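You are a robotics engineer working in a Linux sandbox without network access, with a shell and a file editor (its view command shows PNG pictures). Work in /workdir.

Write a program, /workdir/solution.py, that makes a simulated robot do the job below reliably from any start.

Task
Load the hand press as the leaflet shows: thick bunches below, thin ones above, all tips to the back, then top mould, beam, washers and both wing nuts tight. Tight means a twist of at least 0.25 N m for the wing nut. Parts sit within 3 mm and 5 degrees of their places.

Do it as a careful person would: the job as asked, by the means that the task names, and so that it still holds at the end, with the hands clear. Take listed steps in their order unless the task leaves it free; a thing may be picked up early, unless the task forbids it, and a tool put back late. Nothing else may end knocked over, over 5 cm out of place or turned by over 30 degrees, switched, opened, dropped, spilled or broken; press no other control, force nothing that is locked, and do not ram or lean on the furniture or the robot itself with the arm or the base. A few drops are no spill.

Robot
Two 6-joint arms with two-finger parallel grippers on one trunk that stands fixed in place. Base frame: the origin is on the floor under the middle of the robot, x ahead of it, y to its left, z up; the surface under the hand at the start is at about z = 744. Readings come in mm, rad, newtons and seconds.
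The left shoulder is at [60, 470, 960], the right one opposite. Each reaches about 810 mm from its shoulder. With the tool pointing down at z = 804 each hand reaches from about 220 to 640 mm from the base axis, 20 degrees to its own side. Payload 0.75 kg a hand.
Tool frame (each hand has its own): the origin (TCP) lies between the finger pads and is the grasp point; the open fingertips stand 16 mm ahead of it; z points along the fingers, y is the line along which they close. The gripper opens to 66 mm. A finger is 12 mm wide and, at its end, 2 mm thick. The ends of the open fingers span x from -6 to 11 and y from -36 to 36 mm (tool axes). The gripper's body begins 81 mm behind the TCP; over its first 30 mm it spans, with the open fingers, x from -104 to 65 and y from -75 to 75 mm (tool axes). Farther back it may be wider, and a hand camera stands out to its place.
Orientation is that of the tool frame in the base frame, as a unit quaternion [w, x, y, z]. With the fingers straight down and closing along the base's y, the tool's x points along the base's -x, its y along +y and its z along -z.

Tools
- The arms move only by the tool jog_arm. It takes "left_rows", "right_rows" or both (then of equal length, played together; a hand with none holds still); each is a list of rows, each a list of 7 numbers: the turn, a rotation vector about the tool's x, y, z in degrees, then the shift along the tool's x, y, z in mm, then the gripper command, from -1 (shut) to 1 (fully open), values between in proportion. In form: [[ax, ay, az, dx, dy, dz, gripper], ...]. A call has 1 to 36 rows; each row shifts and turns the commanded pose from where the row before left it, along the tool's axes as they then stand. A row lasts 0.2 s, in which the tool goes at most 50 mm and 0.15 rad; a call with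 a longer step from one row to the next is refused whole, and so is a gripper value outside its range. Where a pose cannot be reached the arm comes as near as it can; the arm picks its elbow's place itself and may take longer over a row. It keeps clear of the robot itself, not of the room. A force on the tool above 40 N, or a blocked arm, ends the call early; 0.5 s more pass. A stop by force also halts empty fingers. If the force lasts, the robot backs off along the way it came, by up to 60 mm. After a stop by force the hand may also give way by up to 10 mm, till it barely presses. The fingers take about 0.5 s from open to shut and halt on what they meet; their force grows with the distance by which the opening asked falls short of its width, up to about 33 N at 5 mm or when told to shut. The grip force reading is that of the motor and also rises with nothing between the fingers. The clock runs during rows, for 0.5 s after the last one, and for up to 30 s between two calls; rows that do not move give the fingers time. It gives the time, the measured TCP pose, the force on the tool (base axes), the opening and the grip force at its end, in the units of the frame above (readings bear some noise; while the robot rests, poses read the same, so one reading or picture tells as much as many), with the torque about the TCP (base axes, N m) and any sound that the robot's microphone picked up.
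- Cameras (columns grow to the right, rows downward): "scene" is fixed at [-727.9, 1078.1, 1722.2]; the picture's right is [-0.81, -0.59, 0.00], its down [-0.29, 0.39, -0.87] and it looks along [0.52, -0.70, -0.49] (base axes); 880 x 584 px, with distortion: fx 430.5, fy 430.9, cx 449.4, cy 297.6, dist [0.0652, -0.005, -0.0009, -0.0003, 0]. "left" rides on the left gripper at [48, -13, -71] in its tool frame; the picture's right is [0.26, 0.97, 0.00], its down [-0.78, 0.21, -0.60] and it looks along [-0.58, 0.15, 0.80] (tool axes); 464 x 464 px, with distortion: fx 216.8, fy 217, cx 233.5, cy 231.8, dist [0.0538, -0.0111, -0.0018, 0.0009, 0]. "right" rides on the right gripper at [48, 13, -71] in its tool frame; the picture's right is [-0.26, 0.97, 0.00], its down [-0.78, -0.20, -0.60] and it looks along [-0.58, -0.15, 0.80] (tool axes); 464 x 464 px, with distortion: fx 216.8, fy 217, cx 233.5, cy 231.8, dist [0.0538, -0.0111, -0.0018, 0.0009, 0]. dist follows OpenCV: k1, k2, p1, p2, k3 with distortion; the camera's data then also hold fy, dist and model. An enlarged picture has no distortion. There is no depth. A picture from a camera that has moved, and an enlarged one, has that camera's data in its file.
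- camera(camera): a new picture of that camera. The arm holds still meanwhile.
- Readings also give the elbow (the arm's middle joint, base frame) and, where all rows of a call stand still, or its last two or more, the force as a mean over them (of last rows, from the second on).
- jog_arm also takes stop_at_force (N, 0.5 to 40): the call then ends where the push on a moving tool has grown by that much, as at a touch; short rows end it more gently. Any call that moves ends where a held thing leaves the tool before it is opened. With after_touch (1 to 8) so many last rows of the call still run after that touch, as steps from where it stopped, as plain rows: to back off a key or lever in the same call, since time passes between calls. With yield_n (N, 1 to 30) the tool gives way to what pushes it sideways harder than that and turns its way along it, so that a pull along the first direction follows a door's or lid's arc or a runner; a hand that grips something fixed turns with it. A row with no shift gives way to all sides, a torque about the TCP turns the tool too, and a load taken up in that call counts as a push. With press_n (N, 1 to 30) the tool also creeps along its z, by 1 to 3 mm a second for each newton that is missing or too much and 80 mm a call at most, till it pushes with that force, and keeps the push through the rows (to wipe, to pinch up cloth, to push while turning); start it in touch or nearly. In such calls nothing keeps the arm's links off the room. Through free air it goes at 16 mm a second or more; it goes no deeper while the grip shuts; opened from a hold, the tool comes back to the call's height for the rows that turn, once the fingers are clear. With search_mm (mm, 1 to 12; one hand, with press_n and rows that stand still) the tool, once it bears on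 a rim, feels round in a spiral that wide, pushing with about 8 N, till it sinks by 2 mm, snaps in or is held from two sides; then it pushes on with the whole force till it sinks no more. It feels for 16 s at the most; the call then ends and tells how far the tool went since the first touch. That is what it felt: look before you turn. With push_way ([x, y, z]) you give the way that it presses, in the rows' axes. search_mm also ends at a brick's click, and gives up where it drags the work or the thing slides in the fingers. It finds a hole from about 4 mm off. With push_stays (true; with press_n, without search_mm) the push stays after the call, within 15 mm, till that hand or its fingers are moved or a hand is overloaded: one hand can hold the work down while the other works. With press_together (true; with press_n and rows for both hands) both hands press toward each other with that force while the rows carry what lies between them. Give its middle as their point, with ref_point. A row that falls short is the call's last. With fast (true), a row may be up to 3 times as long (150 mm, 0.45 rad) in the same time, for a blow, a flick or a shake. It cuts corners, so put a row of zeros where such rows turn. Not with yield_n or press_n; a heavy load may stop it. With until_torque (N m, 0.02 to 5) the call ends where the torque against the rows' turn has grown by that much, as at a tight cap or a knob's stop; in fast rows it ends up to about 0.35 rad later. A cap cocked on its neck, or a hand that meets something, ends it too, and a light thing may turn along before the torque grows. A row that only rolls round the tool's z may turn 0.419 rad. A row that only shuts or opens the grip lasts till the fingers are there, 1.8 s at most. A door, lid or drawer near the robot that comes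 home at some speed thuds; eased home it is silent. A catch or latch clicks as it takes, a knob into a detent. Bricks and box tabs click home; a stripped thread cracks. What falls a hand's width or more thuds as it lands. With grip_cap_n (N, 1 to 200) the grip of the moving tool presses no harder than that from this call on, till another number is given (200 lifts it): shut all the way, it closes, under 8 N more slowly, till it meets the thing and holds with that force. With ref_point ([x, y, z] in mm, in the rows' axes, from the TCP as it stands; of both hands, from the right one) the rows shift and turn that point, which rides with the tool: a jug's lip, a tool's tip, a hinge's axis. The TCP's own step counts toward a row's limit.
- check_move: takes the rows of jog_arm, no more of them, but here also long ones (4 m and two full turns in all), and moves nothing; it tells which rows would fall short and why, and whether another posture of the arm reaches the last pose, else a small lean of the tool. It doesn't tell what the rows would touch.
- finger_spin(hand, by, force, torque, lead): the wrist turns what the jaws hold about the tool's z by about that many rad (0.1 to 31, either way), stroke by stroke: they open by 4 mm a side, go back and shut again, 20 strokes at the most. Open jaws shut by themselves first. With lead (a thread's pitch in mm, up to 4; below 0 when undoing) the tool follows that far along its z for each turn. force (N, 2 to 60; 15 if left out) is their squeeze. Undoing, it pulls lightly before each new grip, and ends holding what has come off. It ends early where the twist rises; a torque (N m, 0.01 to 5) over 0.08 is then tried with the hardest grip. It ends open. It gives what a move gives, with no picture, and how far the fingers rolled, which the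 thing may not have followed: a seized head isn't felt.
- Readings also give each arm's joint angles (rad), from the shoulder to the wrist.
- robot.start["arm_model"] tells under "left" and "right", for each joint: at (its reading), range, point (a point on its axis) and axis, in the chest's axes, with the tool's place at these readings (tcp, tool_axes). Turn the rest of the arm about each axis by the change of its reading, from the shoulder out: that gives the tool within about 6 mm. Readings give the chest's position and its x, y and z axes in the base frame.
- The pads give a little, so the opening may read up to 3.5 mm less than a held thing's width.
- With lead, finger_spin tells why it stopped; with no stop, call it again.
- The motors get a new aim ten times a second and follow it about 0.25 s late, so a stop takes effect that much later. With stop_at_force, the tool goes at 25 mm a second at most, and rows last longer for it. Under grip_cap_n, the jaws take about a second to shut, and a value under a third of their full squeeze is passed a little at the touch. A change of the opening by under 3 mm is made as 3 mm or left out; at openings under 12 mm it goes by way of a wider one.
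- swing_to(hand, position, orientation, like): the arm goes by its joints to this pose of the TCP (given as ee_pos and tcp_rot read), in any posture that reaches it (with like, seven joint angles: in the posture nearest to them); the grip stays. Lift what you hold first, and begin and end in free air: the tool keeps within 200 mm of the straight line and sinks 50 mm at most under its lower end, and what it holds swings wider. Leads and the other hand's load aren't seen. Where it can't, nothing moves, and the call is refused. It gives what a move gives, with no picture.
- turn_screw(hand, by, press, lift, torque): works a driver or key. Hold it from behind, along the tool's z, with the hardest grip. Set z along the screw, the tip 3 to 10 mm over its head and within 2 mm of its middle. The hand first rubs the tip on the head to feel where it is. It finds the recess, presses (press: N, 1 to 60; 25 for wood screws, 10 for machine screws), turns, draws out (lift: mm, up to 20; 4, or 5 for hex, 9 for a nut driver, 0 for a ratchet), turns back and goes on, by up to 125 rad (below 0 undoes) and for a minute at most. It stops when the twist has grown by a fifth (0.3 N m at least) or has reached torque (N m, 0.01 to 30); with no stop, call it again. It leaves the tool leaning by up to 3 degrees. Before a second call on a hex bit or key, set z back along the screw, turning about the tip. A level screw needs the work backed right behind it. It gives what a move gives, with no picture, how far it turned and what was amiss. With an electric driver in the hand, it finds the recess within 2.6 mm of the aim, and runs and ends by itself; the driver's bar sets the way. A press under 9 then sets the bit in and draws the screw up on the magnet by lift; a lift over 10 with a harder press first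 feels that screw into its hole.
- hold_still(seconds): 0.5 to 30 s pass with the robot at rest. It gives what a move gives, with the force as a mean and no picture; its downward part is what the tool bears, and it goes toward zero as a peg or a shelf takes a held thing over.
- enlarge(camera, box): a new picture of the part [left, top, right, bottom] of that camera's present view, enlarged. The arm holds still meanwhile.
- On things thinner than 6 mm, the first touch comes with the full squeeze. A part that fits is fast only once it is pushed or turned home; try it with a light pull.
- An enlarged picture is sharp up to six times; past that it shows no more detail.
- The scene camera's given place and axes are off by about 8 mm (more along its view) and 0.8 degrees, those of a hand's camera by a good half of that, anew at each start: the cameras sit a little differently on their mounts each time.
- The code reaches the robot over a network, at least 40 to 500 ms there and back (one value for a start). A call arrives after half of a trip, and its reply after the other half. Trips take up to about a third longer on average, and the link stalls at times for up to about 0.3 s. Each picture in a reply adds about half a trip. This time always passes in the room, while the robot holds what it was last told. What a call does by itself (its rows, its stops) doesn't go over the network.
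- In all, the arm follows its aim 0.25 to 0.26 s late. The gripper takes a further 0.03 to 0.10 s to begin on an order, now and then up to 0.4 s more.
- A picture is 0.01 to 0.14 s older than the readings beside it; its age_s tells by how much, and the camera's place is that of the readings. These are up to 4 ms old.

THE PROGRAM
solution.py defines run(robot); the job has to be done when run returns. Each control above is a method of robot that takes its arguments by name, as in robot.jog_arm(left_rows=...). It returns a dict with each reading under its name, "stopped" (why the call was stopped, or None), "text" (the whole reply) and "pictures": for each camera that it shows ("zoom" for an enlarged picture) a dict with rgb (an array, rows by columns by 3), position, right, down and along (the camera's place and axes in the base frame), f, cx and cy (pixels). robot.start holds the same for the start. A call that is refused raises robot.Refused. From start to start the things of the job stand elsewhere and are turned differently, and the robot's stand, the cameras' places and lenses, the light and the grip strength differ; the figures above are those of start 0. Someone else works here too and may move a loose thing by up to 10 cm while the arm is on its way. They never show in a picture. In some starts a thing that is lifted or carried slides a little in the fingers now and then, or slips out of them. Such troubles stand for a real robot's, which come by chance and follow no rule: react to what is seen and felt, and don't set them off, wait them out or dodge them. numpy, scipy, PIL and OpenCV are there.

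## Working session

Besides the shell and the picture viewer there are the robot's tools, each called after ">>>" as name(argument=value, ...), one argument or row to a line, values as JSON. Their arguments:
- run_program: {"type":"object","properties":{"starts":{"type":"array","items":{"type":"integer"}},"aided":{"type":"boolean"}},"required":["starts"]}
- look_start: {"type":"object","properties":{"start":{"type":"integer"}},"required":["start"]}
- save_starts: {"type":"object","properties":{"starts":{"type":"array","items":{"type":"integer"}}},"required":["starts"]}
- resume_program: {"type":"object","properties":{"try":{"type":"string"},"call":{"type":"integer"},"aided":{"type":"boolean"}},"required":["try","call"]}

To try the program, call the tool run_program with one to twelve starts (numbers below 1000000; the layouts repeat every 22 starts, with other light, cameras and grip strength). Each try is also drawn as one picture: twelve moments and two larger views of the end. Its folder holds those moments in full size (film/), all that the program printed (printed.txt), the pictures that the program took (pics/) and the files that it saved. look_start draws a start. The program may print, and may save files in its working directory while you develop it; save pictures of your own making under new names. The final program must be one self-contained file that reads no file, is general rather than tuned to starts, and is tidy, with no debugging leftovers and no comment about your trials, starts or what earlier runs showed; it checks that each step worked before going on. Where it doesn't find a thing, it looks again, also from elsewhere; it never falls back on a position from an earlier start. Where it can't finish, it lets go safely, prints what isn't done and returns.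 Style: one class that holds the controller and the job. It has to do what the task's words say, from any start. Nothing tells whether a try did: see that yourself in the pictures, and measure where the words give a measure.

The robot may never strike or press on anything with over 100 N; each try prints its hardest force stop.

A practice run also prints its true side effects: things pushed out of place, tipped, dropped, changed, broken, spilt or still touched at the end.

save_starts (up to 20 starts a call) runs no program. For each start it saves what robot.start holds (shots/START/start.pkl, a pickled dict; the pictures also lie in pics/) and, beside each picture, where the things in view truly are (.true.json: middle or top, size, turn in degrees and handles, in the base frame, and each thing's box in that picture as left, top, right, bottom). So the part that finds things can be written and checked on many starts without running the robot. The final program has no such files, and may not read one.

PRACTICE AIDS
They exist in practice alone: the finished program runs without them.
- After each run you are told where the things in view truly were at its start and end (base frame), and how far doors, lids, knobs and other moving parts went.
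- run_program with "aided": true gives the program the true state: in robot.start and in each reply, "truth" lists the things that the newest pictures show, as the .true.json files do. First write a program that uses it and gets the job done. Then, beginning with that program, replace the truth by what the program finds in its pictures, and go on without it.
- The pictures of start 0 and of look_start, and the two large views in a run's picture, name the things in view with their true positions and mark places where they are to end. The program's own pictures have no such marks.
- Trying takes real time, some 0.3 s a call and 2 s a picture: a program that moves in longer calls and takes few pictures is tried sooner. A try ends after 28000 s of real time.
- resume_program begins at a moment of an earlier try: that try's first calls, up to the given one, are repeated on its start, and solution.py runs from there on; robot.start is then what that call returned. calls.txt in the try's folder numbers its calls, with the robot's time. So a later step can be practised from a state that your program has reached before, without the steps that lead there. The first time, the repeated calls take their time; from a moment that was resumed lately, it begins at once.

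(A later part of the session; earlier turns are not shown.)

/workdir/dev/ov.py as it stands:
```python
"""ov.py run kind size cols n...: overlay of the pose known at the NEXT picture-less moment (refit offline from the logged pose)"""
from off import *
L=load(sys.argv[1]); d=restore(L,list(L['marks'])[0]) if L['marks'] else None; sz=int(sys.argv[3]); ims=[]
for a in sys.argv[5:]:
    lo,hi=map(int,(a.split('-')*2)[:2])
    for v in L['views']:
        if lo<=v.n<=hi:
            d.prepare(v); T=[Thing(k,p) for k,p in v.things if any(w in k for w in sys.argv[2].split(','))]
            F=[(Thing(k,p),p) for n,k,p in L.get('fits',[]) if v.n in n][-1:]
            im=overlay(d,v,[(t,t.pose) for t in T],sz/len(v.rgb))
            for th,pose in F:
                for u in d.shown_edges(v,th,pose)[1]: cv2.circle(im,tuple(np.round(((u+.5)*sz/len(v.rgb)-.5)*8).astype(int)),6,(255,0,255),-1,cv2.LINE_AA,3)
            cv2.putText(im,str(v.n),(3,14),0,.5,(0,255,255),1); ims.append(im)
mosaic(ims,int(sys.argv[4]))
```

>>> run_program(
  starts=[17,8,1,16,13,15,12,18,5,0,19,3],
  aided=true,
)

```text
start 17: the program ran to its end; ended at 3231 s after 1337 calls; force stops 6, the hardest at 40 N; side effects: none; picture: runs/041_start17/film.png
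truly, at the start (base frame, mm): middle mould middle [419.0, 121.0, 745.0], turned -88.0 degrees; top mould middle [748.0, 539.0, 748.0], turned 81.0 degrees; press beam middle [587.0, 499.0, 741.0], turned -97.0 degrees; thick bunch middle [571.0, -122.0, 750.0], turned 0.0 degrees; thick bunch middle [571.0, -158.0, 750.0], turned 0.0 degrees; thick bunch middle [691.0, -54.0, 742.0], turned -101.0 degrees; thick bunch middle [365.0, -396.0, 742.0], turned -147.0 degrees; thick bunch middle [637.0, -435.0, 742.0], turned 49.0 degrees; thick bunch middle [571.0, -302.0, 750.0], turned 180.0 degrees; thin bunch middle [407.0, -118.0, 748.0], turned 177.0 degrees; thin bunch middle [404.0, -154.0, 748.0], turned -3.0 degrees; thin bunch middle [402.0, -190.0, 748.0], turned -3.0 degrees; thin bunch middle [286.0, -308.0, 740.0], turned -90.0 degrees; thin bunch middle [398.0, -262.0, 748.0], turned -3.0 degrees; thin bunch middle [396.0, -298.0, 748.0], turned -3.0 degrees; press washer middle [374.0, 404.0, 749.0], turned -94.0 degrees
truly, at the end (base frame, mm): middle mould middle [607.0, 99.0, 780.0], turned -94.0 degrees; top mould middle [607.0, 100.0, 810.0], turned -93.0 degrees; press beam middle [607.0, 100.0, 837.0], turned 87.0 degrees; press washer middle [599.0, -31.0, 849.0], turned 156.0 degrees; wing nut middle [600.0, -31.0, 862.0], turned -99.0 degrees; wing nut middle [615.0, 231.0, 862.0], turned 23.0 degrees; wing nut board middle [376.0, 444.0, 741.0], turned -94.0 degrees; thin bunch board middle [400.0, -208.0, 738.0], turned -94.0 degrees
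The press is loaded and both wing nuts are tight.

start 8: the program ran to its end; ended at 17288 s after 5462 calls; force stops 1, the hardest at 40 N; side effects: none; picture: runs/041_start8/film.png
truly, at the start (base frame, mm): middle mould middle [452.0, -10.0, 750.0], turned -98.0 degrees; top mould middle [738.0, 398.0, 754.0], turned 83.0 degrees; press beam middle [529.0, 347.0, 747.0], turned -102.0 degrees; thick bunch middle [666.0, -241.0, 751.0], turned 25.0 degrees; thick bunch middle [596.0, -321.0, 756.0], turned -5.0 degrees; thick bunch middle [394.0, -526.0, 748.0], turned -10.0 degrees; thick bunch middle [488.0, -258.0, 756.0], turned 96.0 degrees; thick bunch middle [586.0, -429.0, 756.0], turned -5.0 degrees; thick bunch middle [583.0, -464.0, 756.0], turned 175.0 degrees; thin bunch middle [309.0, -346.0, 745.0], turned -95.0 degrees; thin bunch middle [417.0, -305.0, 753.0], turned -5.0 degrees; thin bunch middle [413.0, -341.0, 753.0], turned -5.0 degrees; thin bunch middle [327.0, -119.0, 745.0], turned -100.0 degrees; thin bunch middle [407.0, -413.0, 753.0], turned -5.0 degrees; thin bunch middle [404.0, -448.0, 753.0], turned -5.0 degrees; press washer middle [428.0, 277.0, 755.0], turned -95.0 degrees
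truly, at the end (base frame, mm): middle mould middle [631.0, -42.0, 786.0], turned -95.0 degrees; top mould middle [631.0, -42.0, 816.0], turned -95.0 degrees; press beam middle [630.0, -42.0, 847.0], turned -95.0 degrees; press washer middle [619.0, -173.0, 853.0], turned 103.0 degrees; press washer middle [642.0, 89.0, 862.0], turned -133.0 degrees; wing nut middle [642.0, 88.0, 876.0], turned -61.0 degrees; wing nut middle [619.0, -173.0, 867.0], turned 24.0 degrees; thin bunch board middle [412.0, -357.0, 744.0], turned -95.0 degrees; wing nut board middle [430.0, 317.0, 747.0], turned -96.0 degrees; thick bunch board middle [591.0, -374.0, 745.0], turned -95.0 degrees
Stopped: a wing nut does not get tight. Not done: tightening the wing nuts.

start 1: the program ran to its end; ended at 2803 s after 1186 calls; force stops 4, the hardest at 43 N; side effects: none; picture: runs/041_start1/film.png
truly, at the start (base frame, mm): middle mould middle [374.0, 61.0, 744.0], turned -91.0 degrees; top mould middle [644.0, 465.0, 748.0], turned 96.0 degrees; press beam middle [461.0, 433.0, 741.0], turned -91.0 degrees; thick bunch middle [599.0, -142.0, 741.0], turned 4.0 degrees; thick bunch middle [550.0, -229.0, 749.0], turned -4.0 degrees; thick bunch middle [548.0, -265.0, 749.0], turned 176.0 degrees; thick bunch middle [627.0, -468.0, 741.0], turned 155.0 degrees; thick bunch middle [543.0, -337.0, 749.0], turned -4.0 degrees; thick bunch middle [247.0, -346.0, 741.0], turned -107.0 degrees; thin bunch middle [356.0, -144.0, 739.0], turned 177.0 degrees; thin bunch middle [332.0, -216.0, 747.0], turned -8.0 degrees; thin bunch middle [418.0, -454.0, 739.0], turned 24.0 degrees; thin bunch middle [366.0, -290.0, 747.0], turned 176.0 degrees; thin bunch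 middle [363.0, -326.0, 747.0], turned -4.0 degrees; thin bunch middle [361.0, -362.0, 747.0], turned -4.0 degrees; press washer middle [368.0, 381.0, 748.0], turned -93.0 degrees
truly, at the end (base frame, mm): middle mould middle [576.0, 50.0, 780.0], turned -94.0 degrees; top mould middle [576.0, 49.0, 810.0], turned -94.0 degrees; press beam middle [577.0, 51.0, 837.0], turned -93.0 degrees; press washer middle [568.0, -80.0, 848.0], turned 82.0 degrees; press washer middle [586.0, 182.0, 848.0], turned -13.0 degrees; wing nut middle [586.0, 181.0, 871.0], turned -2.0 degrees; wing nut middle [305.0, 510.0, 743.0], turned 98.0 degrees; wing nut board middle [370.0, 421.0, 741.0], turned -93.0 degrees; thin bunch board middle [367.0, -273.0, 738.0], turned -94.0 degrees; thick bunch board middle [546.0, -284.0, 738.0], turned -94.0 degrees
Stopped: the wing nut is nowhere to be seen. Not done: loading a wing nut, loading a wing nut, tightening the wing nuts.

start 16: the program ran to its end; ended at 2558 s after 1062 calls; force stops 4, the hardest at 56 N; side effects: none; picture: runs/041_start16/film.png
truly, at the start (base frame, mm): middle mould middle [362.0, -25.0, 746.0], turned -87.0 degrees; top mould middle [550.0, 333.0, 750.0], turned 94.0 degrees; press beam middle [406.0, 369.0, 743.0], turned -95.0 degrees; thick bunch middle [513.0, -234.0, 751.0], turned 6.0 degrees; thick bunch middle [698.0, -248.0, 743.0], turned -91.0 degrees; thick bunch middle [521.0, -305.0, 751.0], turned -174.0 degrees; thick bunch middle [627.0, -488.0, 743.0], turned 20.0 degrees; thick bunch middle [528.0, -377.0, 751.0], turned 6.0 degrees; thick bunch middle [532.0, -413.0, 751.0], turned -174.0 degrees; thin bunch middle [353.0, -253.0, 749.0], turned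 -179.0 degrees; thin bunch middle [248.0, -240.0, 741.0], turned -88.0 degrees; thin bunch middle [353.0, -325.0, 749.0], turned 1.0 degrees; thin bunch middle [354.0, -361.0, 749.0], turned -179.0 degrees; thin bunch middle [393.0, -551.0, 741.0], turned 27.0 degrees; thin bunch middle [354.0, -433.0, 749.0], turned 1.0 degrees; press washer middle [288.0, 286.0, 750.0], turned -87.0 degrees
truly, at the end (base frame, mm): middle mould middle [534.0, -1.0, 782.0], turned -87.0 degrees; top mould middle [533.0, -2.0, 812.0], turned -87.0 degrees; press beam middle [534.0, -2.0, 839.0], turned -87.0 degrees; press washer middle [541.0, -132.0, 850.0], turned 42.0 degrees; press washer middle [527.0, 129.0, 850.0], turned 18.0 degrees; wing nut middle [527.0, 130.0, 864.0], turned -10.0 degrees; wing nut middle [541.0, -132.0, 863.0], turned 162.0 degrees; thin bunch board middle [353.0, -344.0, 740.0], turned -89.0 degrees; wing nut board middle [285.0, 326.0, 743.0], turned -87.0 degrees; thick bunch board middle [523.0, -324.0, 740.0], turned -84.0 degrees
The press is loaded and both wing nuts are tight.

start 13: the program ran to its end; ended at 930 s after 401 calls; force stops 0; side effects: none; picture: runs/041_start13/film.png
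truly, at the start (base frame, mm): middle mould middle [340.0, 139.0, 753.0], turned -80.0 degrees; top mould middle [656.0, 517.0, 757.0], turned 179.0 degrees; press beam middle [396.0, 503.0, 750.0], turned -79.0 degrees; thick bunch middle [625.0, -141.0, 758.0], turned -5.0 degrees; thick bunch middle [622.0, -177.0, 758.0], turned -5.0 degrees; thick bunch middle [619.0, -213.0, 758.0], turned 175.0 degrees; thick bunch middle [620.0, -377.0, 755.0], turned 92.0 degrees; thick bunch middle [613.0, -284.0, 758.0], turned -5.0 degrees; thick bunch middle [463.0, -388.0, 750.0], turned -162.0 degrees; thin bunch middle [381.0, -101.0, 756.0], turned 179.0 degrees; thin bunch middle [380.0, -137.0, 756.0], turned -1.0 degrees; thin bunch middle [380.0, -173.0, 756.0], turned -1.0 degrees; thin bunch middle [379.0, -209.0, 756.0], turned 179.0 degrees; thin bunch middle [378.0, -245.0, 756.0], turned -1.0 degrees; thin bunch middle [306.0, -342.0, 748.0], turned 157.0 degrees; press washer middle [302.0, 463.0, 757.0], turned -88.0 degrees
truly, at the end (base frame, mm): middle mould middle [466.0, 159.0, 796.0], turned -134.0 degrees; top mould middle [656.0, 517.0, 757.0], turned 179.0 degrees; press beam middle [396.0, 503.0, 750.0], turned -79.0 degrees; thick bunch middle [543.0, 159.0, 776.0], turned 5.0 degrees; thick bunch middle [545.0, 124.0, 776.0], turned 5.0 degrees; thick bunch middle [536.0, 229.0, 776.0], turned 5.0 degrees; thick bunch middle [548.0, 90.0, 776.0], turned 5.0 degrees; thick bunch middle [537.0, 194.0, 776.0], turned 5.0 degrees; thick bunch middle [552.0, 55.0, 776.0], turned 5.0 degrees; thin bunch middle [381.0, -101.0, 756.0], turned 179.0 degrees; thin bunch middle [380.0, -137.0, 756.0], turned -1.0 degrees; thin bunch middle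 [380.0, -173.0, 756.0], turned -1.0 degrees; thin bunch middle [379.0, -209.0, 756.0], turned 179.0 degrees; thin bunch middle [378.0, -245.0, 756.0], turned -1.0 degrees; thin bunch middle [306.0, -342.0, 748.0], turned 157.0 degrees; press washer middle [302.0, 463.0, 757.0], turned -88.0 degrees
Stopped: the fingers missed the middle mould. Not done: loading a middle mould, loading a thin bunch, loading a thin bunch, loading a thin bunch, loading a thin bunch, loading a thin bunch, loading a thin bunch, loading a top mould, loading a beam, loading a washer, loading a washer, loading a wing nut, loading a wing nut, tightening the wing nuts.

start 15: the program ran to its end; ended at 3902 s after 1436 calls; force stops 0; side effects: none; picture: runs/041_start15/film.png
truly, at the start (base frame, mm): middle mould middle [366.0, 146.0, 763.0], turned -89.0 degrees; top mould middle [505.0, 508.0, 767.0], turned -83.0 degrees; press beam middle [388.0, 496.0, 760.0], turned 96.0 degrees; thick bunch middle [652.0, -111.0, 768.0], turned 4.0 degrees; thick bunch middle [654.0, -147.0, 768.0], turned 4.0 degrees; thick bunch middle [570.0, -25.0, 760.0], turned 169.0 degrees; thick bunch middle [659.0, -219.0, 768.0], turned 4.0 degrees; thick bunch middle [725.0, -309.0, 767.0], turned 99.0 degrees; thick bunch middle [548.0, -387.0, 760.0], turned 32.0 degrees; thin bunch middle [404.0, -85.0, 766.0], turned -176.0 degrees; thin bunch middle [406.0, -121.0, 766.0], turned 4.0 degrees; thin bunch middle [408.0, -156.0, 766.0], turned 4.0 degrees; thin bunch middle [303.0, -157.0, 758.0], turned 99.0 degrees; thin bunch middle [413.0, -228.0, 766.0], turned 4.0 degrees; thin bunch middle [420.0, -360.0, 758.0], turned -76.0 degrees; press washer middle [320.0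, 439.0, 767.0], turned -81.0 degrees
truly, at the end (base frame, mm): middle mould middle [557.0, 161.0, 799.0], turned -85.0 degrees; top mould middle [556.0, 161.0, 829.0], turned -85.0 degrees; press beam middle [558.0, 161.0, 856.0], turned -85.0 degrees; press washer middle [568.0, 31.0, 867.0], turned 124.0 degrees; press washer middle [546.0, 292.0, 867.0], turned 57.0 degrees; wing nut middle [554.0, 43.0, 883.0], turned 128.0 degrees; wing nut middle [546.0, 292.0, 881.0], turned -86.0 degrees; wing nut board middle [313.0, 478.0, 759.0], turned -81.0 degrees; thin bunch board middle [409.0, -177.0, 756.0], turned -86.0 degrees
Stopped: the wing nut is nowhere to be seen. Not done: loading a wing nut, tightening the wing nuts.

start 12: the program ran to its end; ended at 6386 s after 2462 calls; force stops 24, the hardest at 42 N; side effects: none; picture: runs/041_start12/film.png
truly, at the start (base frame, mm): middle mould middle [452.0, 102.0, 748.0], turned -103.0 degrees; top mould middle [713.0, 441.0, 751.0], turned -108.0 degrees; press beam middle [569.0, 465.0, 744.0], turned -103.0 degrees; thick bunch middle [411.0, -113.0, 745.0], turned 170.0 degrees; thick bunch middle [598.0, -138.0, 745.0], turned -3.0 degrees; thick bunch middle [573.0, -324.0, 753.0], turned -8.0 degrees; thick bunch middle [500.0, -442.0, 745.0], turned 69.0 degrees; thick bunch middle [413.0, -437.0, 745.0], turned -112.0 degrees; thick bunch middle [565.0, -359.0, 753.0], turned 172.0 degrees; thin bunch middle [413.0, -154.0, 751.0], turned 172.0 degrees; thin bunch middle [408.0, -190.0, 751.0], turned -8.0 degrees; thin bunch middle [403.0, -226.0, 751.0], turned -8.0 degrees; thin bunch middle [397.0, -261.0, 751.0], turned 172.0 degrees; thin bunch middle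 [392.0, -297.0, 751.0], turned -8.0 degrees; thin bunch middle [387.0, -332.0, 751.0], turned -8.0 degrees; press washer middle [454.0, 391.0, 752.0], turned -98.0 degrees
truly, at the end (base frame, mm): middle mould middle [636.0, 60.0, 783.0], turned -98.0 degrees; top mould middle [636.0, 61.0, 813.0], turned -98.0 degrees; press beam middle [637.0, 59.0, 840.0], turned 82.0 degrees; press washer middle [656.0, 189.0, 852.0], turned -78.0 degrees; wing nut middle [657.0, 190.0, 865.0], turned 153.0 degrees; wing nut middle [618.0, -70.0, 865.0], turned 45.0 degrees; wing nut board middle [460.0, 430.0, 744.0], turned -98.0 degrees; thin bunch board middle [400.0, -243.0, 741.0], turned -99.0 degrees; thick bunch board middle [578.0, -269.0, 742.0], turned -98.0 degrees
The press is loaded and both wing nuts are tight.

start 18: the program ran to its end; ended at 3162 s after 1283 calls; force stops 10, the hardest at 52 N; side effects: none; picture: runs/041_start18/film.png
truly, at the start (base frame, mm): middle mould middle [430.0, 39.0, 756.0], turned -92.0 degrees; top mould middle [651.0, 472.0, 760.0], turned 94.0 degrees; press beam middle [517.0, 408.0, 753.0], turned -89.0 degrees; thick bunch middle [604.0, -210.0, 761.0], turned -2.0 degrees; thick bunch middle [671.0, -170.0, 753.0], turned -2.0 degrees; thick bunch middle [602.0, -282.0, 761.0], turned 178.0 degrees; thick bunch middle [743.0, -455.0, 753.0], turned -44.0 degrees; thick bunch middle [600.0, -354.0, 761.0], turned -2.0 degrees; thick bunch middle [599.0, -390.0, 761.0], turned 178.0 degrees; thin bunch middle [424.0, -205.0, 759.0], turned 178.0 degrees; thin bunch middle [423.0, -241.0, 759.0], turned -2.0 degrees; thin bunch middle [439.0, -162.0, 751.0], turned 172.0 degrees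; thin bunch middle [421.0, -313.0, 759.0], turned 178.0 degrees; thin bunch middle [447.0, -488.0, 751.0], turned -53.0 degrees; thin bunch middle [330.0, -451.0, 751.0], turned -99.0 degrees; press washer middle [415.0, 382.0, 760.0], turned -91.0 degrees
truly, at the end (base frame, mm): middle mould middle [620.0, 34.0, 792.0], turned -92.0 degrees; top mould middle [619.0, 35.0, 822.0], turned -92.0 degrees; press beam middle [620.0, 35.0, 849.0], turned -92.0 degrees; press washer middle [623.0, 165.0, 860.0], turned -58.0 degrees; wing nut middle [624.0, 165.0, 874.0], turned -31.0 degrees; wing nut middle [617.0, -97.0, 874.0], turned 50.0 degrees; wing nut board middle [415.0, 422.0, 753.0], turned -91.0 degrees; thin bunch board middle [421.0, -296.0, 750.0], turned -91.0 degrees; thick bunch board middle [601.0, -300.0, 750.0], turned -92.0 degrees
The press is loaded and both wing nuts are tight.

start 5: the program ran to its end; ended at 2108 s after 769 calls; force stops 0; side effects: wm thick4 on the floor; picture: runs/041_start5/film.png
truly, at the start (base frame, mm): middle mould middle [411.0, 102.0, 746.0], turned -99.0 degrees; top mould middle [744.0, 518.0, 750.0], turned 154.0 degrees; press beam middle [497.0, 506.0, 743.0], turned -96.0 degrees; thick bunch middle [541.0, -132.0, 751.0], turned -9.0 degrees; thick bunch middle [629.0, -217.0, 743.0], turned -99.0 degrees; thick bunch middle [587.0, -85.0, 743.0], turned -6.0 degrees; thick bunch middle [524.0, -239.0, 751.0], turned -9.0 degrees; thick bunch middle [284.0, -379.0, 743.0], turned -20.0 degrees; thick bunch middle [511.0, -403.0, 743.0], turned -68.0 degrees; thin bunch middle [363.0, -104.0, 749.0], turned 171.0 degrees; thin bunch middle [358.0, -140.0, 749.0],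 turned -9.0 degrees; thin bunch middle [352.0, -175.0, 749.0], turned -9.0 degrees; thin bunch middle [346.0, -211.0, 749.0], turned 171.0 degrees; thin bunch middle [341.0, -247.0, 749.0], turned -9.0 degrees; thin bunch middle [403.0, -357.0, 741.0], turned 80.0 degrees; press washer middle [396.0, 442.0, 750.0], turned -91.0 degrees
truly, at the end (base frame, mm): middle mould middle [411.0, 101.0, 746.0], turned -99.0 degrees; top mould middle [744.0, 518.0, 750.0], turned 154.0 degrees; press beam middle [497.0, 506.0, 743.0], turned -96.0 degrees; thick bunch middle [597.0, 160.0, 768.0], turned -9.0 degrees; thick bunch middle [580.0, 56.0, 768.0], turned -9.0 degrees; thick bunch middle [586.0, 91.0, 768.0], turned -9.0 degrees; thick bunch middle [602.0, 194.0, 768.0], turned -9.0 degrees; thick bunch middle [102.0, -695.0, 3.0], turned 43.0 degrees; thick bunch middle [591.0, 126.0, 768.0], turned -9.0 degrees; thin bunch middle [363.0, -104.0, 749.0], turned 171.0 degrees; thin bunch middle [358.0, -140.0, 749.0], turned -9.0 degrees; thin bunch middle [352.0, -175.0, 749.0], turned -9.0 degrees; thin bunch middle [346.0, -211.0, 749.0], turned 171.0 degrees; thin bunch middle [341.0, -247.0, 749.0], turned -9.0 degrees; thin bunch middle [403.0, -357.0, 741.0], turned 80.0 degrees; press washer middle [396.0, 442.0, 750.0], turned -91.0 degrees
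Stopped: the thick bunch is nowhere to be seen. Not done: loading a thick bunch, loading a middle mould, loading a thin bunch, loading a thin bunch, loading a thin bunch, loading a thin bunch, loading a thin bunch, loading a thin bunch, loading a top mould, loading a beam, loading a washer, loading a washer, loading a wing nut, loading a wing nut, tightening the wing nuts.

start 0: the program ran to its end; ended at 3553 s after 1264 calls; force stops 6, the hardest at 44 N; side effects: none; picture: runs/041_start0/film.png
truly, at the start (base frame, mm): middle mould middle [436.0, 110.0, 757.0], turned -85.0 degrees; top mould middle [639.0, 539.0, 761.0], turned 154.0 degrees; press beam middle [425.0, 524.0, 754.0], turned -84.0 degrees; thick bunch middle [613.0, -118.0, 762.0], turned 4.0 degrees; thick bunch middle [616.0, -154.0, 762.0], turned 4.0 degrees; thick bunch middle [517.0, -421.0, 754.0], turned -53.0 degrees; thick bunch middle [631.0, -416.0, 754.0], turned -88.0 degrees; thick bunch middle [708.0, -216.0, 759.0], turned -28.0 degrees; thick bunch middle [734.0, -312.0, 758.0], turned 2.0 degrees; thin bunch middle [643.0, -55.0, 752.0], turned 3.0 degrees; thin bunch middle [436.0, -166.0, 760.0], turned 4.0 degrees; thin bunch middle [332.0, -258.0, 752.0], turned -92.0 degrees; thin bunch middle [441.0, -238.0, 760.0], turned -176.0 degrees; thin bunch middle [390.0, -428.0, 752.0], turned -83.0 degrees; thin bunch middle [445.0, -310.0, 760.0], turned 4.0 degrees; press washer middle [358.0, 411.0, 761.0], turned -86.0 degrees
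truly, at the end (base frame, mm): middle mould middle [607.0, 126.0, 793.0], turned -86.0 degrees; top mould middle [607.0, 126.0, 823.0], turned -86.0 degrees; press beam middle [607.0, 128.0, 850.0], turned 93.0 degrees; press washer middle [598.0, 257.0, 861.0], turned 2.0 degrees; wing nut middle [616.0, -4.0, 874.0], turned -9.0 degrees; wing nut middle [599.0, 257.0, 874.0], turned 177.0 degrees; wing nut board middle [355.0, 451.0, 754.0], turned -86.0 degrees; thin bunch board middle [439.0, -221.0, 750.0], turned -86.0 degrees
The press is loaded and both wing nuts are tight.

start 19: the program ran to its end; ended at 2755 s after 1158 calls; force stops 0; side effects: none; picture: runs/041_start19/film.png
truly, at the start (base frame, mm): middle mould middle [375.0, 23.0, 744.0], turned -83.0 degrees; top mould middle [636.0, 417.0, 748.0], turned -154.0 degrees; press beam middle [405.0, 398.0, 741.0], turned -96.0 degrees; thick bunch middle [552.0, -198.0, 749.0], turned 0.0 degrees; thick bunch middle [552.0, -234.0, 749.0], turned 0.0 degrees; thick bunch middle [440.0, -440.0, 741.0], turned 9.0 degrees; thick bunch middle [389.0, -532.0, 741.0], turned 24.0 degrees; thick bunch middle [545.0, -376.0, 749.0], turned -89.0 degrees; thick bunch middle [714.0, -408.0, 741.0], turned -29.0 degrees; thin bunch middle [374.0, -216.0, 747.0], turned -179.0 degrees; thin bunch middle [375.0, -252.0, 747.0], turned 1.0 degrees; thin bunch middle [275.0, -397.0, 739.0], turned 89.0 degrees; thin bunch middle [376.0, -324.0, 747.0], turned -179.0 degrees; thin bunch middle [377.0, -360.0, 747.0], turned 1.0 degrees; thin bunch middle [378.0, -396.0, 747.0], turned 1.0 degrees; press washer middle [319.0, 304.0, 748.0], turned -88.0 degrees
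truly, at the end (base frame, mm): middle mould middle [556.0, 33.0, 780.0], turned -89.0 degrees; top mould middle [557.0, 33.0, 810.0], turned -88.0 degrees; press beam middle [556.0, 35.0, 837.0], turned -89.0 degrees; press washer middle [554.0, 165.0, 848.0], turned 57.0 degrees; press washer middle [562.0, -98.0, 859.0], turned 33.0 degrees; wing nut middle [391.0, 602.0, 743.0], turned -146.0 degrees; wing nut middle [258.0, 407.0, 738.0], turned -95.0 degrees; wing nut board middle [317.0, 344.0, 740.0], turned -88.0 degrees; thin bunch board middle [376.0, -307.0, 737.0], turned -89.0 degrees; thick bunch board middle [552.0, -290.0, 738.0], turned -90.0 degrees
Stopped: the washer is nowhere to be seen. Not done: loading a washer, loading a wing nut, loading a wing nut, tightening the wing nuts.

start 3: the program ran to its end; ended at 3588 s after 1266 calls; force stops 13, the hardest at 44 N; side effects: none; picture: runs/041_start3/film.png
truly, at the start (base frame, mm): middle mould middle [388.0, 60.0, 759.0], turned -102.0 degrees; top mould middle [631.0, 360.0, 763.0], turned 82.0 degrees; press beam middle [510.0, 431.0, 756.0], turned -106.0 degrees; thick bunch middle [579.0, -242.0, 764.0], turned 177.0 degrees; thick bunch middle [500.0, -268.0, 764.0], turned -13.0 degrees; thick bunch middle [528.0, -521.0, 756.0], turned 20.0 degrees; thick bunch middle [484.0, -339.0, 764.0], turned -13.0 degrees; thick bunch middle [311.0, -469.0, 756.0], turned -25.0 degrees; thick bunch middle [469.0, -409.0, 764.0], turned 167.0 degrees; thin bunch middle [337.0, -184.0, 762.0], turned 172.0 degrees; thin bunch middle [229.0, -179.0, 754.0], turned 87.0 degrees; thin bunch middle [327.0, -255.0, 762.0], turned -8.0 degrees; thin bunch middle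 [535.0, -187.0, 754.0], turned -12.0 degrees; thin bunch middle [317.0, -326.0, 762.0], turned -8.0 degrees; thin bunch middle [192.0, -338.0, 754.0], turned -97.0 degrees; press washer middle [411.0, 346.0, 763.0], turned -103.0 degrees
truly, at the end (base frame, mm): middle mould middle [571.0, 4.0, 795.0], turned -103.0 degrees; top mould middle [570.0, 4.0, 825.0], turned -103.0 degrees; press beam middle [571.0, 5.0, 852.0], turned 77.0 degrees; press washer middle [599.0, 132.0, 863.0], turned 133.0 degrees; wing nut middle [599.0, 132.0, 876.0], turned 151.0 degrees; wing nut middle [542.0, -124.0, 876.0], turned -71.0 degrees; wing nut board middle [419.0, 386.0, 756.0], turned -103.0 degrees; thin bunch board middle [324.0, -275.0, 752.0], turned -98.0 degrees; thick bunch board middle [488.0, -321.0, 753.0], turned -103.0 degrees
The press is loaded and both wing nuts are tight.
```

```bash
cd /workdir/dev; for s in 8 1 13 15 5 19 12 17 16 18 0 3; do echo -n "== $s: "; N=7 ./tr 041_start$s | sed 's/the //g; s/ is nowhere to be seen/ nowhere/g' | cut -c1-520; done
```

```text
== 8: [120] thickbu after SEAT: thick bunch is not in its place; [133] thickbu after shut: fingers missed thick bunch; [148] thickbu after shut: r4 SLIP; [761] wingnut after tip: r8 SLIP; [1968] wingnut after swing: wing nut has slipped out; [2276] wingnut after nut: wing nut is not on its rod; [3515] wingnut after stroke: a wing nut does not get tight; 
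== 1: [327] thinbun after hover: thin bunch has moved; [743] wingnut after tip: hand is held up; [744] wingnut after tip: r4  at 40 N; [832] wingnut after inspect: wing nut nowhere; [916] wingnut after inspect: wing nut nowhere; [1007] wingnut after inspect: wing nut nowhere; [1095] wingnut after inspect: wing nut nowhere; 
== 13: [296] middlem after ODD: r29 SLIP; [315] middlem after shut: r4 SLIP; [334] middlem after ODD: r9 SLIP; [356] middlem after shut: fingers missed middle mould; [371] middlem after shut: fingers missed middle mould; [384] middlem after shut: fingers missed middle mould; [398] middlem after shut: fingers missed middle mould; 
== 15: [291] thickbu after shut: r13 SLIP; [582] thinbun after SEAT: thin bunch is not in its place; [619] topmoul after shut: r9 SLIP; [639] topmoul after shut: r3 SLIP; [911] wingnut after lower: wing nut has slipped out; [1001] wingnut after inspect: wing nut nowhere; [1090] wingnut after inspect: wing nut nowhere; 
== 5: [262] thickbu after ODD: r7 SLIP; [347] thickbu after inspect: thick bunch nowhere; [431] thickbu after inspect: thick bunch nowhere; [515] thickbu after inspect: thick bunch nowhere; [599] thickbu after inspect: thick bunch nowhere; [683] thickbu after inspect: thick bunch nowhere; [767] thickbu after inspect: thick bunch nowhere; 
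== 19: [149] thickbu after SEAT: thick bunch is not in its place; [629] washer1 after lower: washer has slipped out; [720] washer0 after inspect: washer nowhere; [810] washer0 after inspect: washer nowhere; [898] washer0 after inspect: washer nowhere; [983] washer0 after inspect: washer nowhere; [1067] washer0 after inspect: washer nowhere; 
== 12: [235] thickbu after shut: r7 SLIP; [347] middlem after lower: hand is held up; [367] middlem after lower: r7 arm was blocked; [649] topmoul after lower: r7 arm was blocked; [650] topmoul after lower: r15 SLIP; [1058] wingnut after stroke: hand is held up; [1342] wingnut after nut: wing nut is not on its rod; 
== 17: [521] thinbun after hover: thin bunch has moved; [578] thinbun after SEAT: thin bunch is not in its place; 
== 16: [468] topmoul after shut: r7 SLIP; 
== 18: [213] thickbu after shut: r9 SLIP; [726] wingnut after tip: r6 SLIP; 
== 0: [351] thinbun after hover: thin bunch has moved; 
== 3: [455] thinbun after ODD: arm fell short; [666] washer1 after shut: fingers missed washer; [718] wingnut after swing: wing nut has slipped out; [1202] wingnut after stroke: r3  at 40 N; 
```

```bash
cd /workdir/dev && ./lg 041_start8 | awk '/MARK 14/{f=1} /MARK 17/{exit} f' | grep -vE "hover|at grasp|shut|inspect" | cut -c1-125 | tail -32
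```

```text
[622] lower 124.0 [0.4 0.5 130.8 6.2 -5.4 5.4] [-0.4, -0.7, 5.1]
[625] hold 0.95 40 [0.4 0 0.1 -0.1 5 0.7] [1.4 2.2 1.1 12.3 10 17.7]
[633] over [0.7 -0.7 2.4 -3.2 4.7 -4.6]
[634] lower 127.0 [0.7 -0.8 130.6 -2.1 -5.6 -0.2] [-5.4, -2.6, 3.7]
[635] lower 124.0 [0.6 -1.3 126.7 -3.8 -0.3 -1.6] [-4.2, -2.5, 2.4]
[636] lower 109.0 [1.2 -1.2 113.1 -5.1 -7 0.3] [3.3, -0.7, 3.3]
[637] lower 95.5 [1.6 -1 103.6 -0.2 -11.4 2.4] [2.9, -1.5, 4.8]
[638] shaken
[639] lower 95.5 [1.3 -2 98.8 -5.7 -14.8 8.9] [-0.3, -2.9, 2.9]
[640] lower 93.5 [1.3 -2 98 -4.1 -14.3 7.3] [4.5, -1.7, 2.5]
[641] shaken
[642] lower 93.5 [1 -2.2 95.4 -3.1 -3.8 2.5] [5.4, 0.6, 2.3]
[642] at put 0 [1 -2.2 -0.6 -3.1 -3.8 2.5] [-57.28 -0.07]
[646] SEAT beam 0.92 116 0.22 [-0.4 0.9 -0.1 -5.1 1.8 -2.9]
[646] MARK 15
[651] plan left 19.25 True [9.1 0 8.25] [422.6 221.2 753.2 0 1.4 -2.6]
[664] hold 0.97 32 [0.7 -0.6 -0.6 8 13.1 -1.9] [0.3 0.3 0.5 12.3 28.9 19.1]
[667] over [-0.3 0.1 2.5 2.7 5.6 0]
[668] lower 127.0 [0.2 0.2 127.8 -4.2 -0.2 1.7] [-0.2, 0.0, 4.5]
[669] lower 122.0 [0.3 0.2 122.4 -2.3 -0.3 2.4] [-0.4, -0.2, 4.4]
[669] at put 0 [0.3 0.2 6.4 -2.3 -0.3 2.4] [48.3 0.34]
[673] SEAT washer 1.0 64 0.08 [0 0.8 0 6.4 0.4 -0]
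[673] MARK 16
[678] plan left 38.19 False [1.37 0 14.94] [427.9 275.8 753.3 0 1.5 -4.4]
[690] at put 0 [2 -1 2.4 -7.8 -6.5 1.6] [-14.58 0.05]
[697] plan right 17.82 True [8.86 0 10.68] [388.6 -3.4 738.4 -55.2 -0.2 -3.5]
[710] hold 0.93 37 [3.8 0 2.1 -19.6 -1.7 -19.9] [0.3 0.3 0.4 18.9 17.8 19.4]
[713] over [0 -0.6 2.8 -4.3 2.4 -1.2]
[714] lower 127.0 [0 0.4 126.9 1.7 -1.2 2.2] [3.2, 1.0, 5.1]
[715] lower 122.0 [0.3 0.1 122 1.7 -1.1 1.2] [2.6, 2.0, 4.6]
[715] at put 0 [0.3 0.1 6 1.7 -1.1 1.2] [35.19 -1.6]
[719] SEAT washer 0.92 60 1.21 [-0.5 -0.1 0.8 28.7 9.1 -0]
```

```bash
cd /workdir/dev && ./lr 041_start19 608 640 | cut -c1-125; echo; ./lr 041_start15 885 925 | cut -c1-125; echo; ./lr 041_start1 722 752 | cut -c1-125
```

```text
[608] hover 1.0 28 [0.31 0.28 0.05] [-28.02 0.05]
[611] at grasp [0.72 1.5 2.61 0.01 0 -0]
[612] shut 28.5 31.0
[617] hold 0.87 41 [-0.4 -0.3 0.7 -0.9 3.7 -0.3] [0.4 0.3 0.4 10 9 20]
[620] over [-0.4 -0.4 2 -2.8 4 0.5]
[621] lower 127.0 [3.3 1.7 130.2 7.8 -12.8 2.6] [6.7, 5.4, 6.8]
[622] lower 124.0 [2.8 1.6 128.1 7.7 -14.8 -6.5] [-0.1, -0.5, 4.5]
[629] TROUBLE the washer has slipped out
[636] inspect washer 0.41 28 [2.67 0.63 5.26] 0.61 43.51

[885] inspect wing nut 0.9 170 [0.16 0.43 0.6] 0.54 52.34
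[885] plan left 16.81 True [8.08 0 15.06] [260.9 647.1 751.1 -95.6 4.2 8]
[888] hover 0.62 50 [-1.3 -0.37 -1.27] [42.6 0.29]
[892] at grasp [-0.23 -0.38 -0.91 0 0 -0]
[893] shut 18.9 28.0
[897] swing 0.15 [2.4 0.1 15 -3 -1.8 5.9] [10.8, -8.6, -4.5] 13.8
[900] hold 0.38 41 [1.5 -1 -3.5 32.3 36.1 -8.1] [0.3 0.3 0.5 10.5 12 5.3]
[908] over [-0.7 1.1 2.3 -0.2 -1.2 0.6]
[909] lower 127.0 [0.6 0.3 133.3 -2.9 -6.6 1.3] [-4.9, 4.7, 13.8]
[911] TROUBLE the wing nut has slipped out
[918] inspect wing nut 0.23 43 [-0.13 0.47 -0.63] 0.58 46.97
[924] inspect wing nut 0.43 37 [1.24 -10.84 -4.85] 0.72 38.93

[726] hold 0.39 26 [6.8 0.7 -3.6 -31.9 253.7 59.9] [1 0.6 0.8 11.6 15.4 4.5]
[727] STOPPED stopped in row 2 (left hand):  at 40 N
[731] STOPPED stopped in row 2 (left hand):  at 40 N
[736] STOPPED stopped in row 2 (left hand):  at 43 N
[738] over [-5.9 -2.8 0.4 9.2 14.4 -1.6]
[739] lower 127.0 [-5.6 -2.9 131.2 14.3 5 -5.6] [-24.6, 7.4, 18.9]
[741] hold 0.54 35 [3.6 0.7 -5 -6.5 173.2 -13] [1 0.6 0.5 9.3 10.7 4.4]
[741] tip [-11.5 -4.5 0.8 -54.9 164.4 -5.3]
[743] TROUBLE the hand is held up
[744] STOPPED stopped in row 4 (left hand):  at 40 N
[744] TROUBLE stopped in row 4 (left hand):  at 40 N
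[752] inspect wing nut 0.27 49 [7.9 0.29 1] 0.59 49.05
```

```bash
cd /workdir/dev && cat w1.py; ./w1 041_start15 893 897; ./lr 041_start3 708 718 | cut -c1-110; ./w1 041_start3 711 716;  ./lr 041_start1 660 722 | cut -c1-110 | tail -22
```

```text
"""w1.py run lo hi: per call tool pose in press frame, room, nearest thing"""
from off import *
L=load(sys.argv[1]); lo,hi=map(int,sys.argv[2:4])
n0=[v.n for v in L['views'] if v.n<=lo][-1]; d,v=scene(L,n0); prev={h:d.arms[h].q.copy() for h in HANDS}
for e in L['log']:
    if n0<e['n']<=hi:
        d.reading=e['r'] if 'left_ee_pos' in e['r'] else d.reading
        for h in HANDS: d.arms[h].q=e['q'][h]
        for h in HANDS:
            if np.abs(e['q'][h]-prev[h]).max()>.002 and e['n']>=lo:
                T=d.tool(h); q=e['q'][h]; P=apply(T,np.vstack([d.fingers(d.opening(h)),PALM_SKIN]))
                who=sorted((round(d.clearance(P,placed(x.shape.solids,x.pose)),1),x.kind) for x in d.things)[:2]
                g=gap(d.chain(h,q)[0],e['cmd'][h])
                print(e['n'],h[0],apply(inverse(d.press.pose),T[:3,3]).round(),'z',(T[:3,2]@d.press.pose[:3,:3]).round(1),'q',q,'cmd',g[:3].round(),'F',np.round(d.reading[h+'_wrist_force']),d.opening(h),*[f'{k[:6]}:{c}' for c,k in who if c<25],'STOP' if e['r'].get('stopped') else '')
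            prev[h]=e['q'][h].copy()
894 l [-515 -249 48] z [0.7 -.1 -.7] q [-.99 .56 1.94 .38 1.33 .26] cmd [2 3 9] F [5 8 -9] 14.0 wing n:15.7 
895 l [125 -7 180] z [0.6 .3 -.7] q [0.63 .7 1.12 .42 .63 2.56] cmd [6 -3 14] F [-15 11 -0] 14.0 
896 l [124 -3 157] z [0.6 .3 -.7] q [0.63 .73 1.14 .43 .57 2.55] cmd [2 -1 9] F [1 -1 5] 14.0 press:13.0 
897 l [125 -2 157] z [0.5 .4 -.7] q [0.67 .72 1.16 .22 .51 2.87] cmd [0 -3 30] F [11 -9 -4] 13.8 press:13.1 
[708] hover 0.83 73 [-0.23 -0.47 0.14] [-34.81 0.15]
[710] at grasp [-0.8 0.66 0 0 0 0]
[711] shut 17.8 22.8
[715] swing 0.9 [0.7 0.6 14.4 0 0.3 3.8] [-18.6, 18.5, -2.5] 3.1
[718] TROUBLE the wing nut has slipped out
711 l [-559 -221 22] z [-.6 -.1 -.8] q [-.02 .62 1.87 -.95 .8 2.18] cmd [6 0 5] F [-4 0 5] 17.8 wing n:-1.2 
712 l [-560 -222 57] z [-.6 -.1 -.8] q [-.02 .53 1.87 -.89 .86 2.08] cmd [5 0 15] F [10 0 -8] 3.1 wing n:18.4 
713 l [-130 -1 187] z [0.2 .5 -.8] q [0.58 .65 1.14 -.04 .74 .03] cmd [1 -1 7] F [2 -2 6] 3.1 
714 l [-132 0 164] z [0.2 .5 -.8] q [0.57 .68 1.17 -.03 .7 .02] cmd [2 -2 8] F [-1 0 3] 3.1 press:14.6 
715 l [-132 0 164] z [-.3 .5 -.8] q [0.73 .92 .72 -.6 1.23 1.21] cmd [2 -3 14] F [-19 18 -2] 3.1 press:13.9 
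716 r [85 22 278] z [-.8 -.2 -.5] q [0.38 .77 .84 1.06 1.19 .12] cmd [0 3 15] F [-21 -9 -2] 65.9 
[672] lower 127.0 [-0.6 -0.7 129.4 2.7 -1.4 1.3] [-8.4, -6.1, 5.4]
[673] lower 122.0 [-0.4 0.3 121.9 -3.2 -4.7 8.7] [-11.2, -8.0, 1.8]
[673] at put 0 [-0.4 0.3 5.9 -3.2 -4.7 8.7] [33.47 -3.09]
[677] SEAT washer 0.95 59 0.34 [0 -0.6 0.3 0 4.2 -0]
[677] MARK 17
[683] inspect wing nut 0.91 176 [1.35 0.4 0.39] 0.66 41.69
[683] plan left 65.41 False [0 7.28 26.3] [603.1 265.8 732.6 10.5 -2.7 -1.6]
[686] hover 0.81 55 [-0.26 -0.06 -1.23] [21.13 -0.25]
[690] at grasp [1.06 0.78 -0.61 0 0 -0]
[691] shut 49.3 33.1
[695] at put 0 [0 1 0.3 -1.5 -1.6 4.5] [20.88 -0.02]
[701] inspect wing nut 0.91 174 [-0.17 0.9 0.4] 0.56 52.02
[701] plan left 16.04 True [-0.43 0 21.32] [429 333.4 732.1 -123.7 -9.3 6.7]
[704] hover 0.91 82 [0.58 -0.19 0.4] [-27.93 -0.94]
[706] at grasp [0.06 0.09 -0.78 0 0 -0]
[707] shut 18.7 33.1
[711] swing 0.95 [-1 0.8 13 0.1 2.3 0.6] [-16.2, 12.0, -0.9] 18.7
[714] hold 0.79 73 [1.6 0.2 -2 -6.7 -8.7 6.5] [0.6 0.4 0.6 5.7 7.5 2.8]
[716] over [-0.3 -0.6 3.2 -1.3 1.2 2.7]
[717] lower 127.0 [0 -0.8 131.4 2.7 -1.2 -3.7] [1.1, -2.9, 9.3]
[719] hold 0.85 69 [0.4 -0.1 0.1 -11.2 118.2 1.7] [0.9 0.5 0.8 6.1 8.5 2.8]
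[719] tip [-0.2 -1 0.1 -28.9 113.2 -1]
```

```bash
cd /workdir/dev && ./lr 041_start8 735 835 | grep -vE "tw |hover|at grasp" | cut -c1-110 | head -36; ./lr 041_start8 835 2300 | grep -E "GAUGE|MARK|TROUBLE|plan" | cut -c1-70 | tr '\n' ';' | cut -c1-1300
```

```text
[735] swing 0.85 [-0.5 1.1 13.7 4.2 1.3 3.8] [-6.1, 7.3, 1.9] 17.9
[739] hold 0.91 80 [-1.3 0.4 -0.6 5.9 15.4 -8.5] [0.5 0.3 0.3 7.2 6.7 3.3]
[743] over [0.4 0.2 3.8 2.7 -0.5 -4.7]
[744] lower 127.0 [1 0.8 131.3 -2 -8.7 0.2] [-7.6, 8.3, 4.5]
[746] hold 0.81 69 [-0.5 -0.3 -0.9 -0.8 -10.3 -0] [0.5 0.3 0.3 7.8 7.4 3.2]
[746] tip [0.6 0.4 1.2 -0.9 -18.9 0.8]
[749] hold 0.9 79 [0.3 0.4 0.5 -1.7 17.1 1.5] [0.5 0.3 0.3 7.1 7 3.2]
[757] over [0.6 0.3 4.9 1 -3.1 1.5]
[758] lower 127.0 [0.8 -0.6 130.7 2.3 -6.1 -2.7] [3.4, -4.1, 5.3]
[760] hold 0.8 72 [0.1 -0.4 -1 2.2 53.1 2.2] [0.5 0.3 0.3 7.7 7.7 3.4]
[760] tip [0 -1 0.3 -0.5 47 -5.3]
[761] STOPPED stopped in row 8 (left hand): the held thing left the tool
[761] TROUBLE stopped in row 8 (left hand): the held thing left the tool
[771] inspect wing nut 0.96 174 [0.85 3.7 -3.83] 0.56 46.69
[773] nut 0.92 73 [-0.1 -0.2 -0.8 -1.4 0.7 0.8] 126.39
[773] GAUGE 7.89
[777] STOPPED stopped in row 13 (left hand): the held thing left the tool
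[781] nut 0.86 70 [-0.2 0.1 1.1 -12.2 5.8 2868.6] 127.25
[781] stroke left 1 lag 34.0 [44 48 62] 48 17.9 63 7.63 False
[785] STOPPED stopped in row 4 (left hand): the held thing left the tool
[789] nut 0.94 76 [-0.4 -0.1 1.6 -2.2 6.7 557] 127.63
[789] stroke left 1 lag -14.0 [44 50 62] 32 17.7 0 7.63 False
[799] nut 0.89 70 [-0.3 0 1.7 -2.5 7 562.1] 127.7
[799] stroke left -1 lag -14.0 [50 50 62] 32 16.3 0 7.63 False
[805] STOPPED stopped in row 10 (left hand): the held thing left the tool
[808] nut 0.96 88 [-0.2 0.2 0.4 -2.3 0.4 455.3] 126.43
[808] stroke left -1 lag -13.0 [50 48 58] 28 16.9 1 7.63 False
[815] STOPPED stopped in row 6 (left hand): the held thing left the tool
[819] nut 0.89 84 [-0.2 0.1 0.8 -0.3 -1.6 213.1] 126.78
[819] stroke left 1 lag -14.0 [46 48 58] 28 18.6 16 7.56 False
[830] nut 0.83 72 [-0.1 0.1 1.3 -0.4 0.5 273.5] 127.28
[830] stroke left -1 lag -14.0 [50 56 62] 16 16.0 0 7.56 False
[1928] MARK 18;[1933] plan left 40.39 False [8.08 0 15.06] [657.2 167.9 737.9 -4.7 -3;[1955] plan right 16.39 True [-1.5 0 21.34] [386.9 -4.2 737.9 85.3 4.5;[1968] TROUBLE the wing nut has slipped out;[1987] plan right 17.19 True [8.2 0 16.18] [500.5 -372 737.8 148.3 0.5;[2016] GAUGE 9.0;[2115] GAUGE 3.58;[2146] GAUGE 0.84;[2154] MARK 19;[2157] GAUGE 0.55;[2227] GAUGE -0.17;[2276] TROUBLE the wing nut is not on its rod;[2278] GAUGE 5.75;
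```

```bash
cd /workdir/dev && cat > n1.py <<'E'
import glob,os,sys,re,numpy as np
for run in sorted(glob.glob('/workdir/runs/0'+sys.argv[1]+'_*')):
    R={'left':[],'right':[]}; left=0
    for l in open(run+'/log.txt'):
        if 'left the tool' in l: left=1
        if '] stroke' in l:
            w=l.split(']')[-1].split(); R[l.split()[3]].append([float(w[0]),float(w[1]),float(w[2]),left,float(w[2])<10]); left=0
    if R['left'] or R['right']: print(os.path.basename(run)[1:],' | '.join('%s n%d cmd%d open%.1f got%d left%.1f vain%.1f'%(h[0],len(r),*np.mean(r,0)) for h,r in R.items() if r))
E
./py n1.py '[34][81]'
```

```text
Traceback (most recent call last):
  File "/workdir/dev/n1.py", line 7, in <module>
    w=l.split(']')[-1].split(); R[l.split()[3]].append([float(w[0]),float(w[1]),float(w[2]),left,float(w[2])<10]); left=0
                                                        ~~~~~^^^^^^
ValueError: could not convert string to float: 'stroke'
```

```bash
cd /workdir/dev && ./py n1.py 38; ./py n1.py 41
```

```text
38_start10 l n11 cmd309 open17.3 got194 left0.2 vain0.1 | r n18 cmd100 open37.3 got129 left0.7 vain0.1
38_start11 l n9 cmd303 open17.4 got233 left0.0 vain0.0 | r n21 cmd113 open20.2 got112 left0.6 vain0.0
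38_start12 l n24 cmd99 open28.7 got90 left0.5 vain0.1 | r n41 cmd68 open28.0 got53 left0.4 vain0.2
38_start18 l n16 cmd111 open29.1 got133 left0.5 vain0.0 | r n27 cmd95 open29.5 got82 left0.3 vain0.1
38_start2 l n22 cmd116 open16.8 got117 left0.2 vain0.0 | r n23 cmd70 open24.7 got74 left0.2 vain0.1
38_start3 l n18 cmd103 open27.9 got117 left0.4 vain0.2 | r n12 cmd155 open18.1 got161 left0.2 vain0.0
38_start4 l n10 cmd304 open18.3 got211 left0.1 vain0.1 | r n31 cmd103 open20.6 got132 left0.6 vain0.1
38_start6 l n8 cmd293 open17.5 got269 left0.1 vain0.0 | r n23 cmd111 open29.2 got126 left0.4 vain0.0
41_start0 l n23 cmd162 open17.8 got144 left0.3 vain0.0 | r n12 cmd56 open40.4 got111 left0.8 vain0.0
41_start12 l n28 cmd90 open32.4 got77 left0.4 vain0.1 | r n118 cmd30 open20.9 got17 left0.3 vain0.8
41_start15 l n6 cmd306 open22.8 got321 left0.2 vain0.0
41_start16 l n8 cmd326 open20.7 got261 left0.1 vain0.0 | r n14 cmd164 open19.0 got151 left0.0 vain0.1
41_start17 l n25 cmd101 open16.7 got115 left0.2 vain0.0 | r n20 cmd70 open18.1 got72 left0.6 vain0.2
41_start18 l n16 cmd113 open38.7 got139 left0.8 vain0.1 | r n28 cmd99 open29.9 got76 left0.2 vain0.0
41_start3 l n17 cmd109 open33.3 got127 left0.5 vain0.1 | r n14 cmd146 open18.3 got150 left0.1 vain0.0
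41_start8 l n424 cmd13 open16.9 got0 left0.4 vain1.0 | r n19 cmd110 open30.6 got124 left0.7 vain0.1
```

```bash
cd /workdir/dev && ./lr 041_start8 774 808 | grep -E "tw " | cut -c1-110; ./w1 041_start8 783 797 | cut -c1-150; ./py ov.py 041_start8 wing 260 4 773 781 789 799
```

```text
[777] tw 7.89 0.06 16.9 0.82 [0 1 -0] [3.6, -1.8, 0.3]
[778] tw 7.72 0.21 16.9 0.73 [0 0 -3] [-21.5, 8.3, 4.0]
[785] tw 7.63 -0.16 14.6 0.91 [0 -1 2] [-3.4, 1.5, 2.1]
[786] tw 7.58 0.2 16.5 0.72 [0 0 -4] [-22.3, 8.3, 4.4]
[796] tw 7.63 0.21 17.3 0.74 [-1 1 -2] [-20.3, 7.7, 3.9]
[805] tw 7.63 0.18 15.6 0.81 [-1 0 -1] [-11.8, 4.0, -0.5]
783 l [-130 3 148] z [0.4 .5 -.7] q [0.55 .9 .91 .25 .59 -.41] cmd [2 -1 9] F [3 -1 5] 65.9 beam:13.1 washer:17.5 
784 l [-129 2 144] z [0.4 .5 -.7] q [0.55 .91 .91 .25 .59 -.42] cmd [4 0 14] F [-1 0 3] 17.7 wing n:-.7 press:4.5 
785 l [-126 4 147] z [0.6 .5 -.7] q [0.5 .92 .91 .58 .61 -.86] cmd [3 -6 9] F [-3 2 2] 14.6 wing n:-1.4 press:5.0 STOP
786 l [-122 3 140] z [0.8 .3 -.5] q [0.4 1.09 .72 1.1 .89 -1.5] cmd [4 -1 19] F [-22 8 4] 16.5 wing n:-1.9 washer:5.6 
788 l [-122 4 174] z [0.8 .3 -.5] q [0.4 1.05 .7 1.05 .93 -1.42] cmd [3 -2 39] F [25 -10 -6] 65.9 wing n:15.1 
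790 l [-239 53 284] z [0.4 .6 -.7] q [0.36 .83 .61 .24 .9 -.43] cmd [-1 -1 19] F [4 0 2] 65.9 
791 l [-287 104 304] z [0 .9 -.4] q [0.41 .83 .71 -.6 .53 .42] cmd [-1 0 20] F [-2 3 1] 65.9 
792 l [-154 76 296] z [0.5 .9 -.2] q [0.49 .83 .89 -1.9 -.1 1.75] cmd [-2 0 18] F [1 -1 0] 65.9 
793 l [-129 4 171] z [0.5 .6 -.6] q [0.54 .84 1 -2.8 -.49 2.65] cmd [0 -3 17] F [0 1 2] 65.9 
794 l [-128 5 145] z [0.5 .6 -.6] q [0.54 .87 1.03 -2.73 -.42 2.58] cmd [2 -1 11] F [2 0 4] 65.9 beam:11.0 washer:18.6 
796 l [-123 3 142] z [0.8 .3 -.5] q [0.4 1.08 .74 -2.05 -.9 1.64] cmd [4 -2 17] F [-20 8 4] 17.3 wing n:-1.9 press:6.2 
797 l [-122 3 143] z [0.8 .3 -.5] q [0.4 1.09 .73 -2.03 -.91 1.62] cmd [4 -1 16] F [3 -1 2] 65.9 beam:10.6 wing n:12.7 
```

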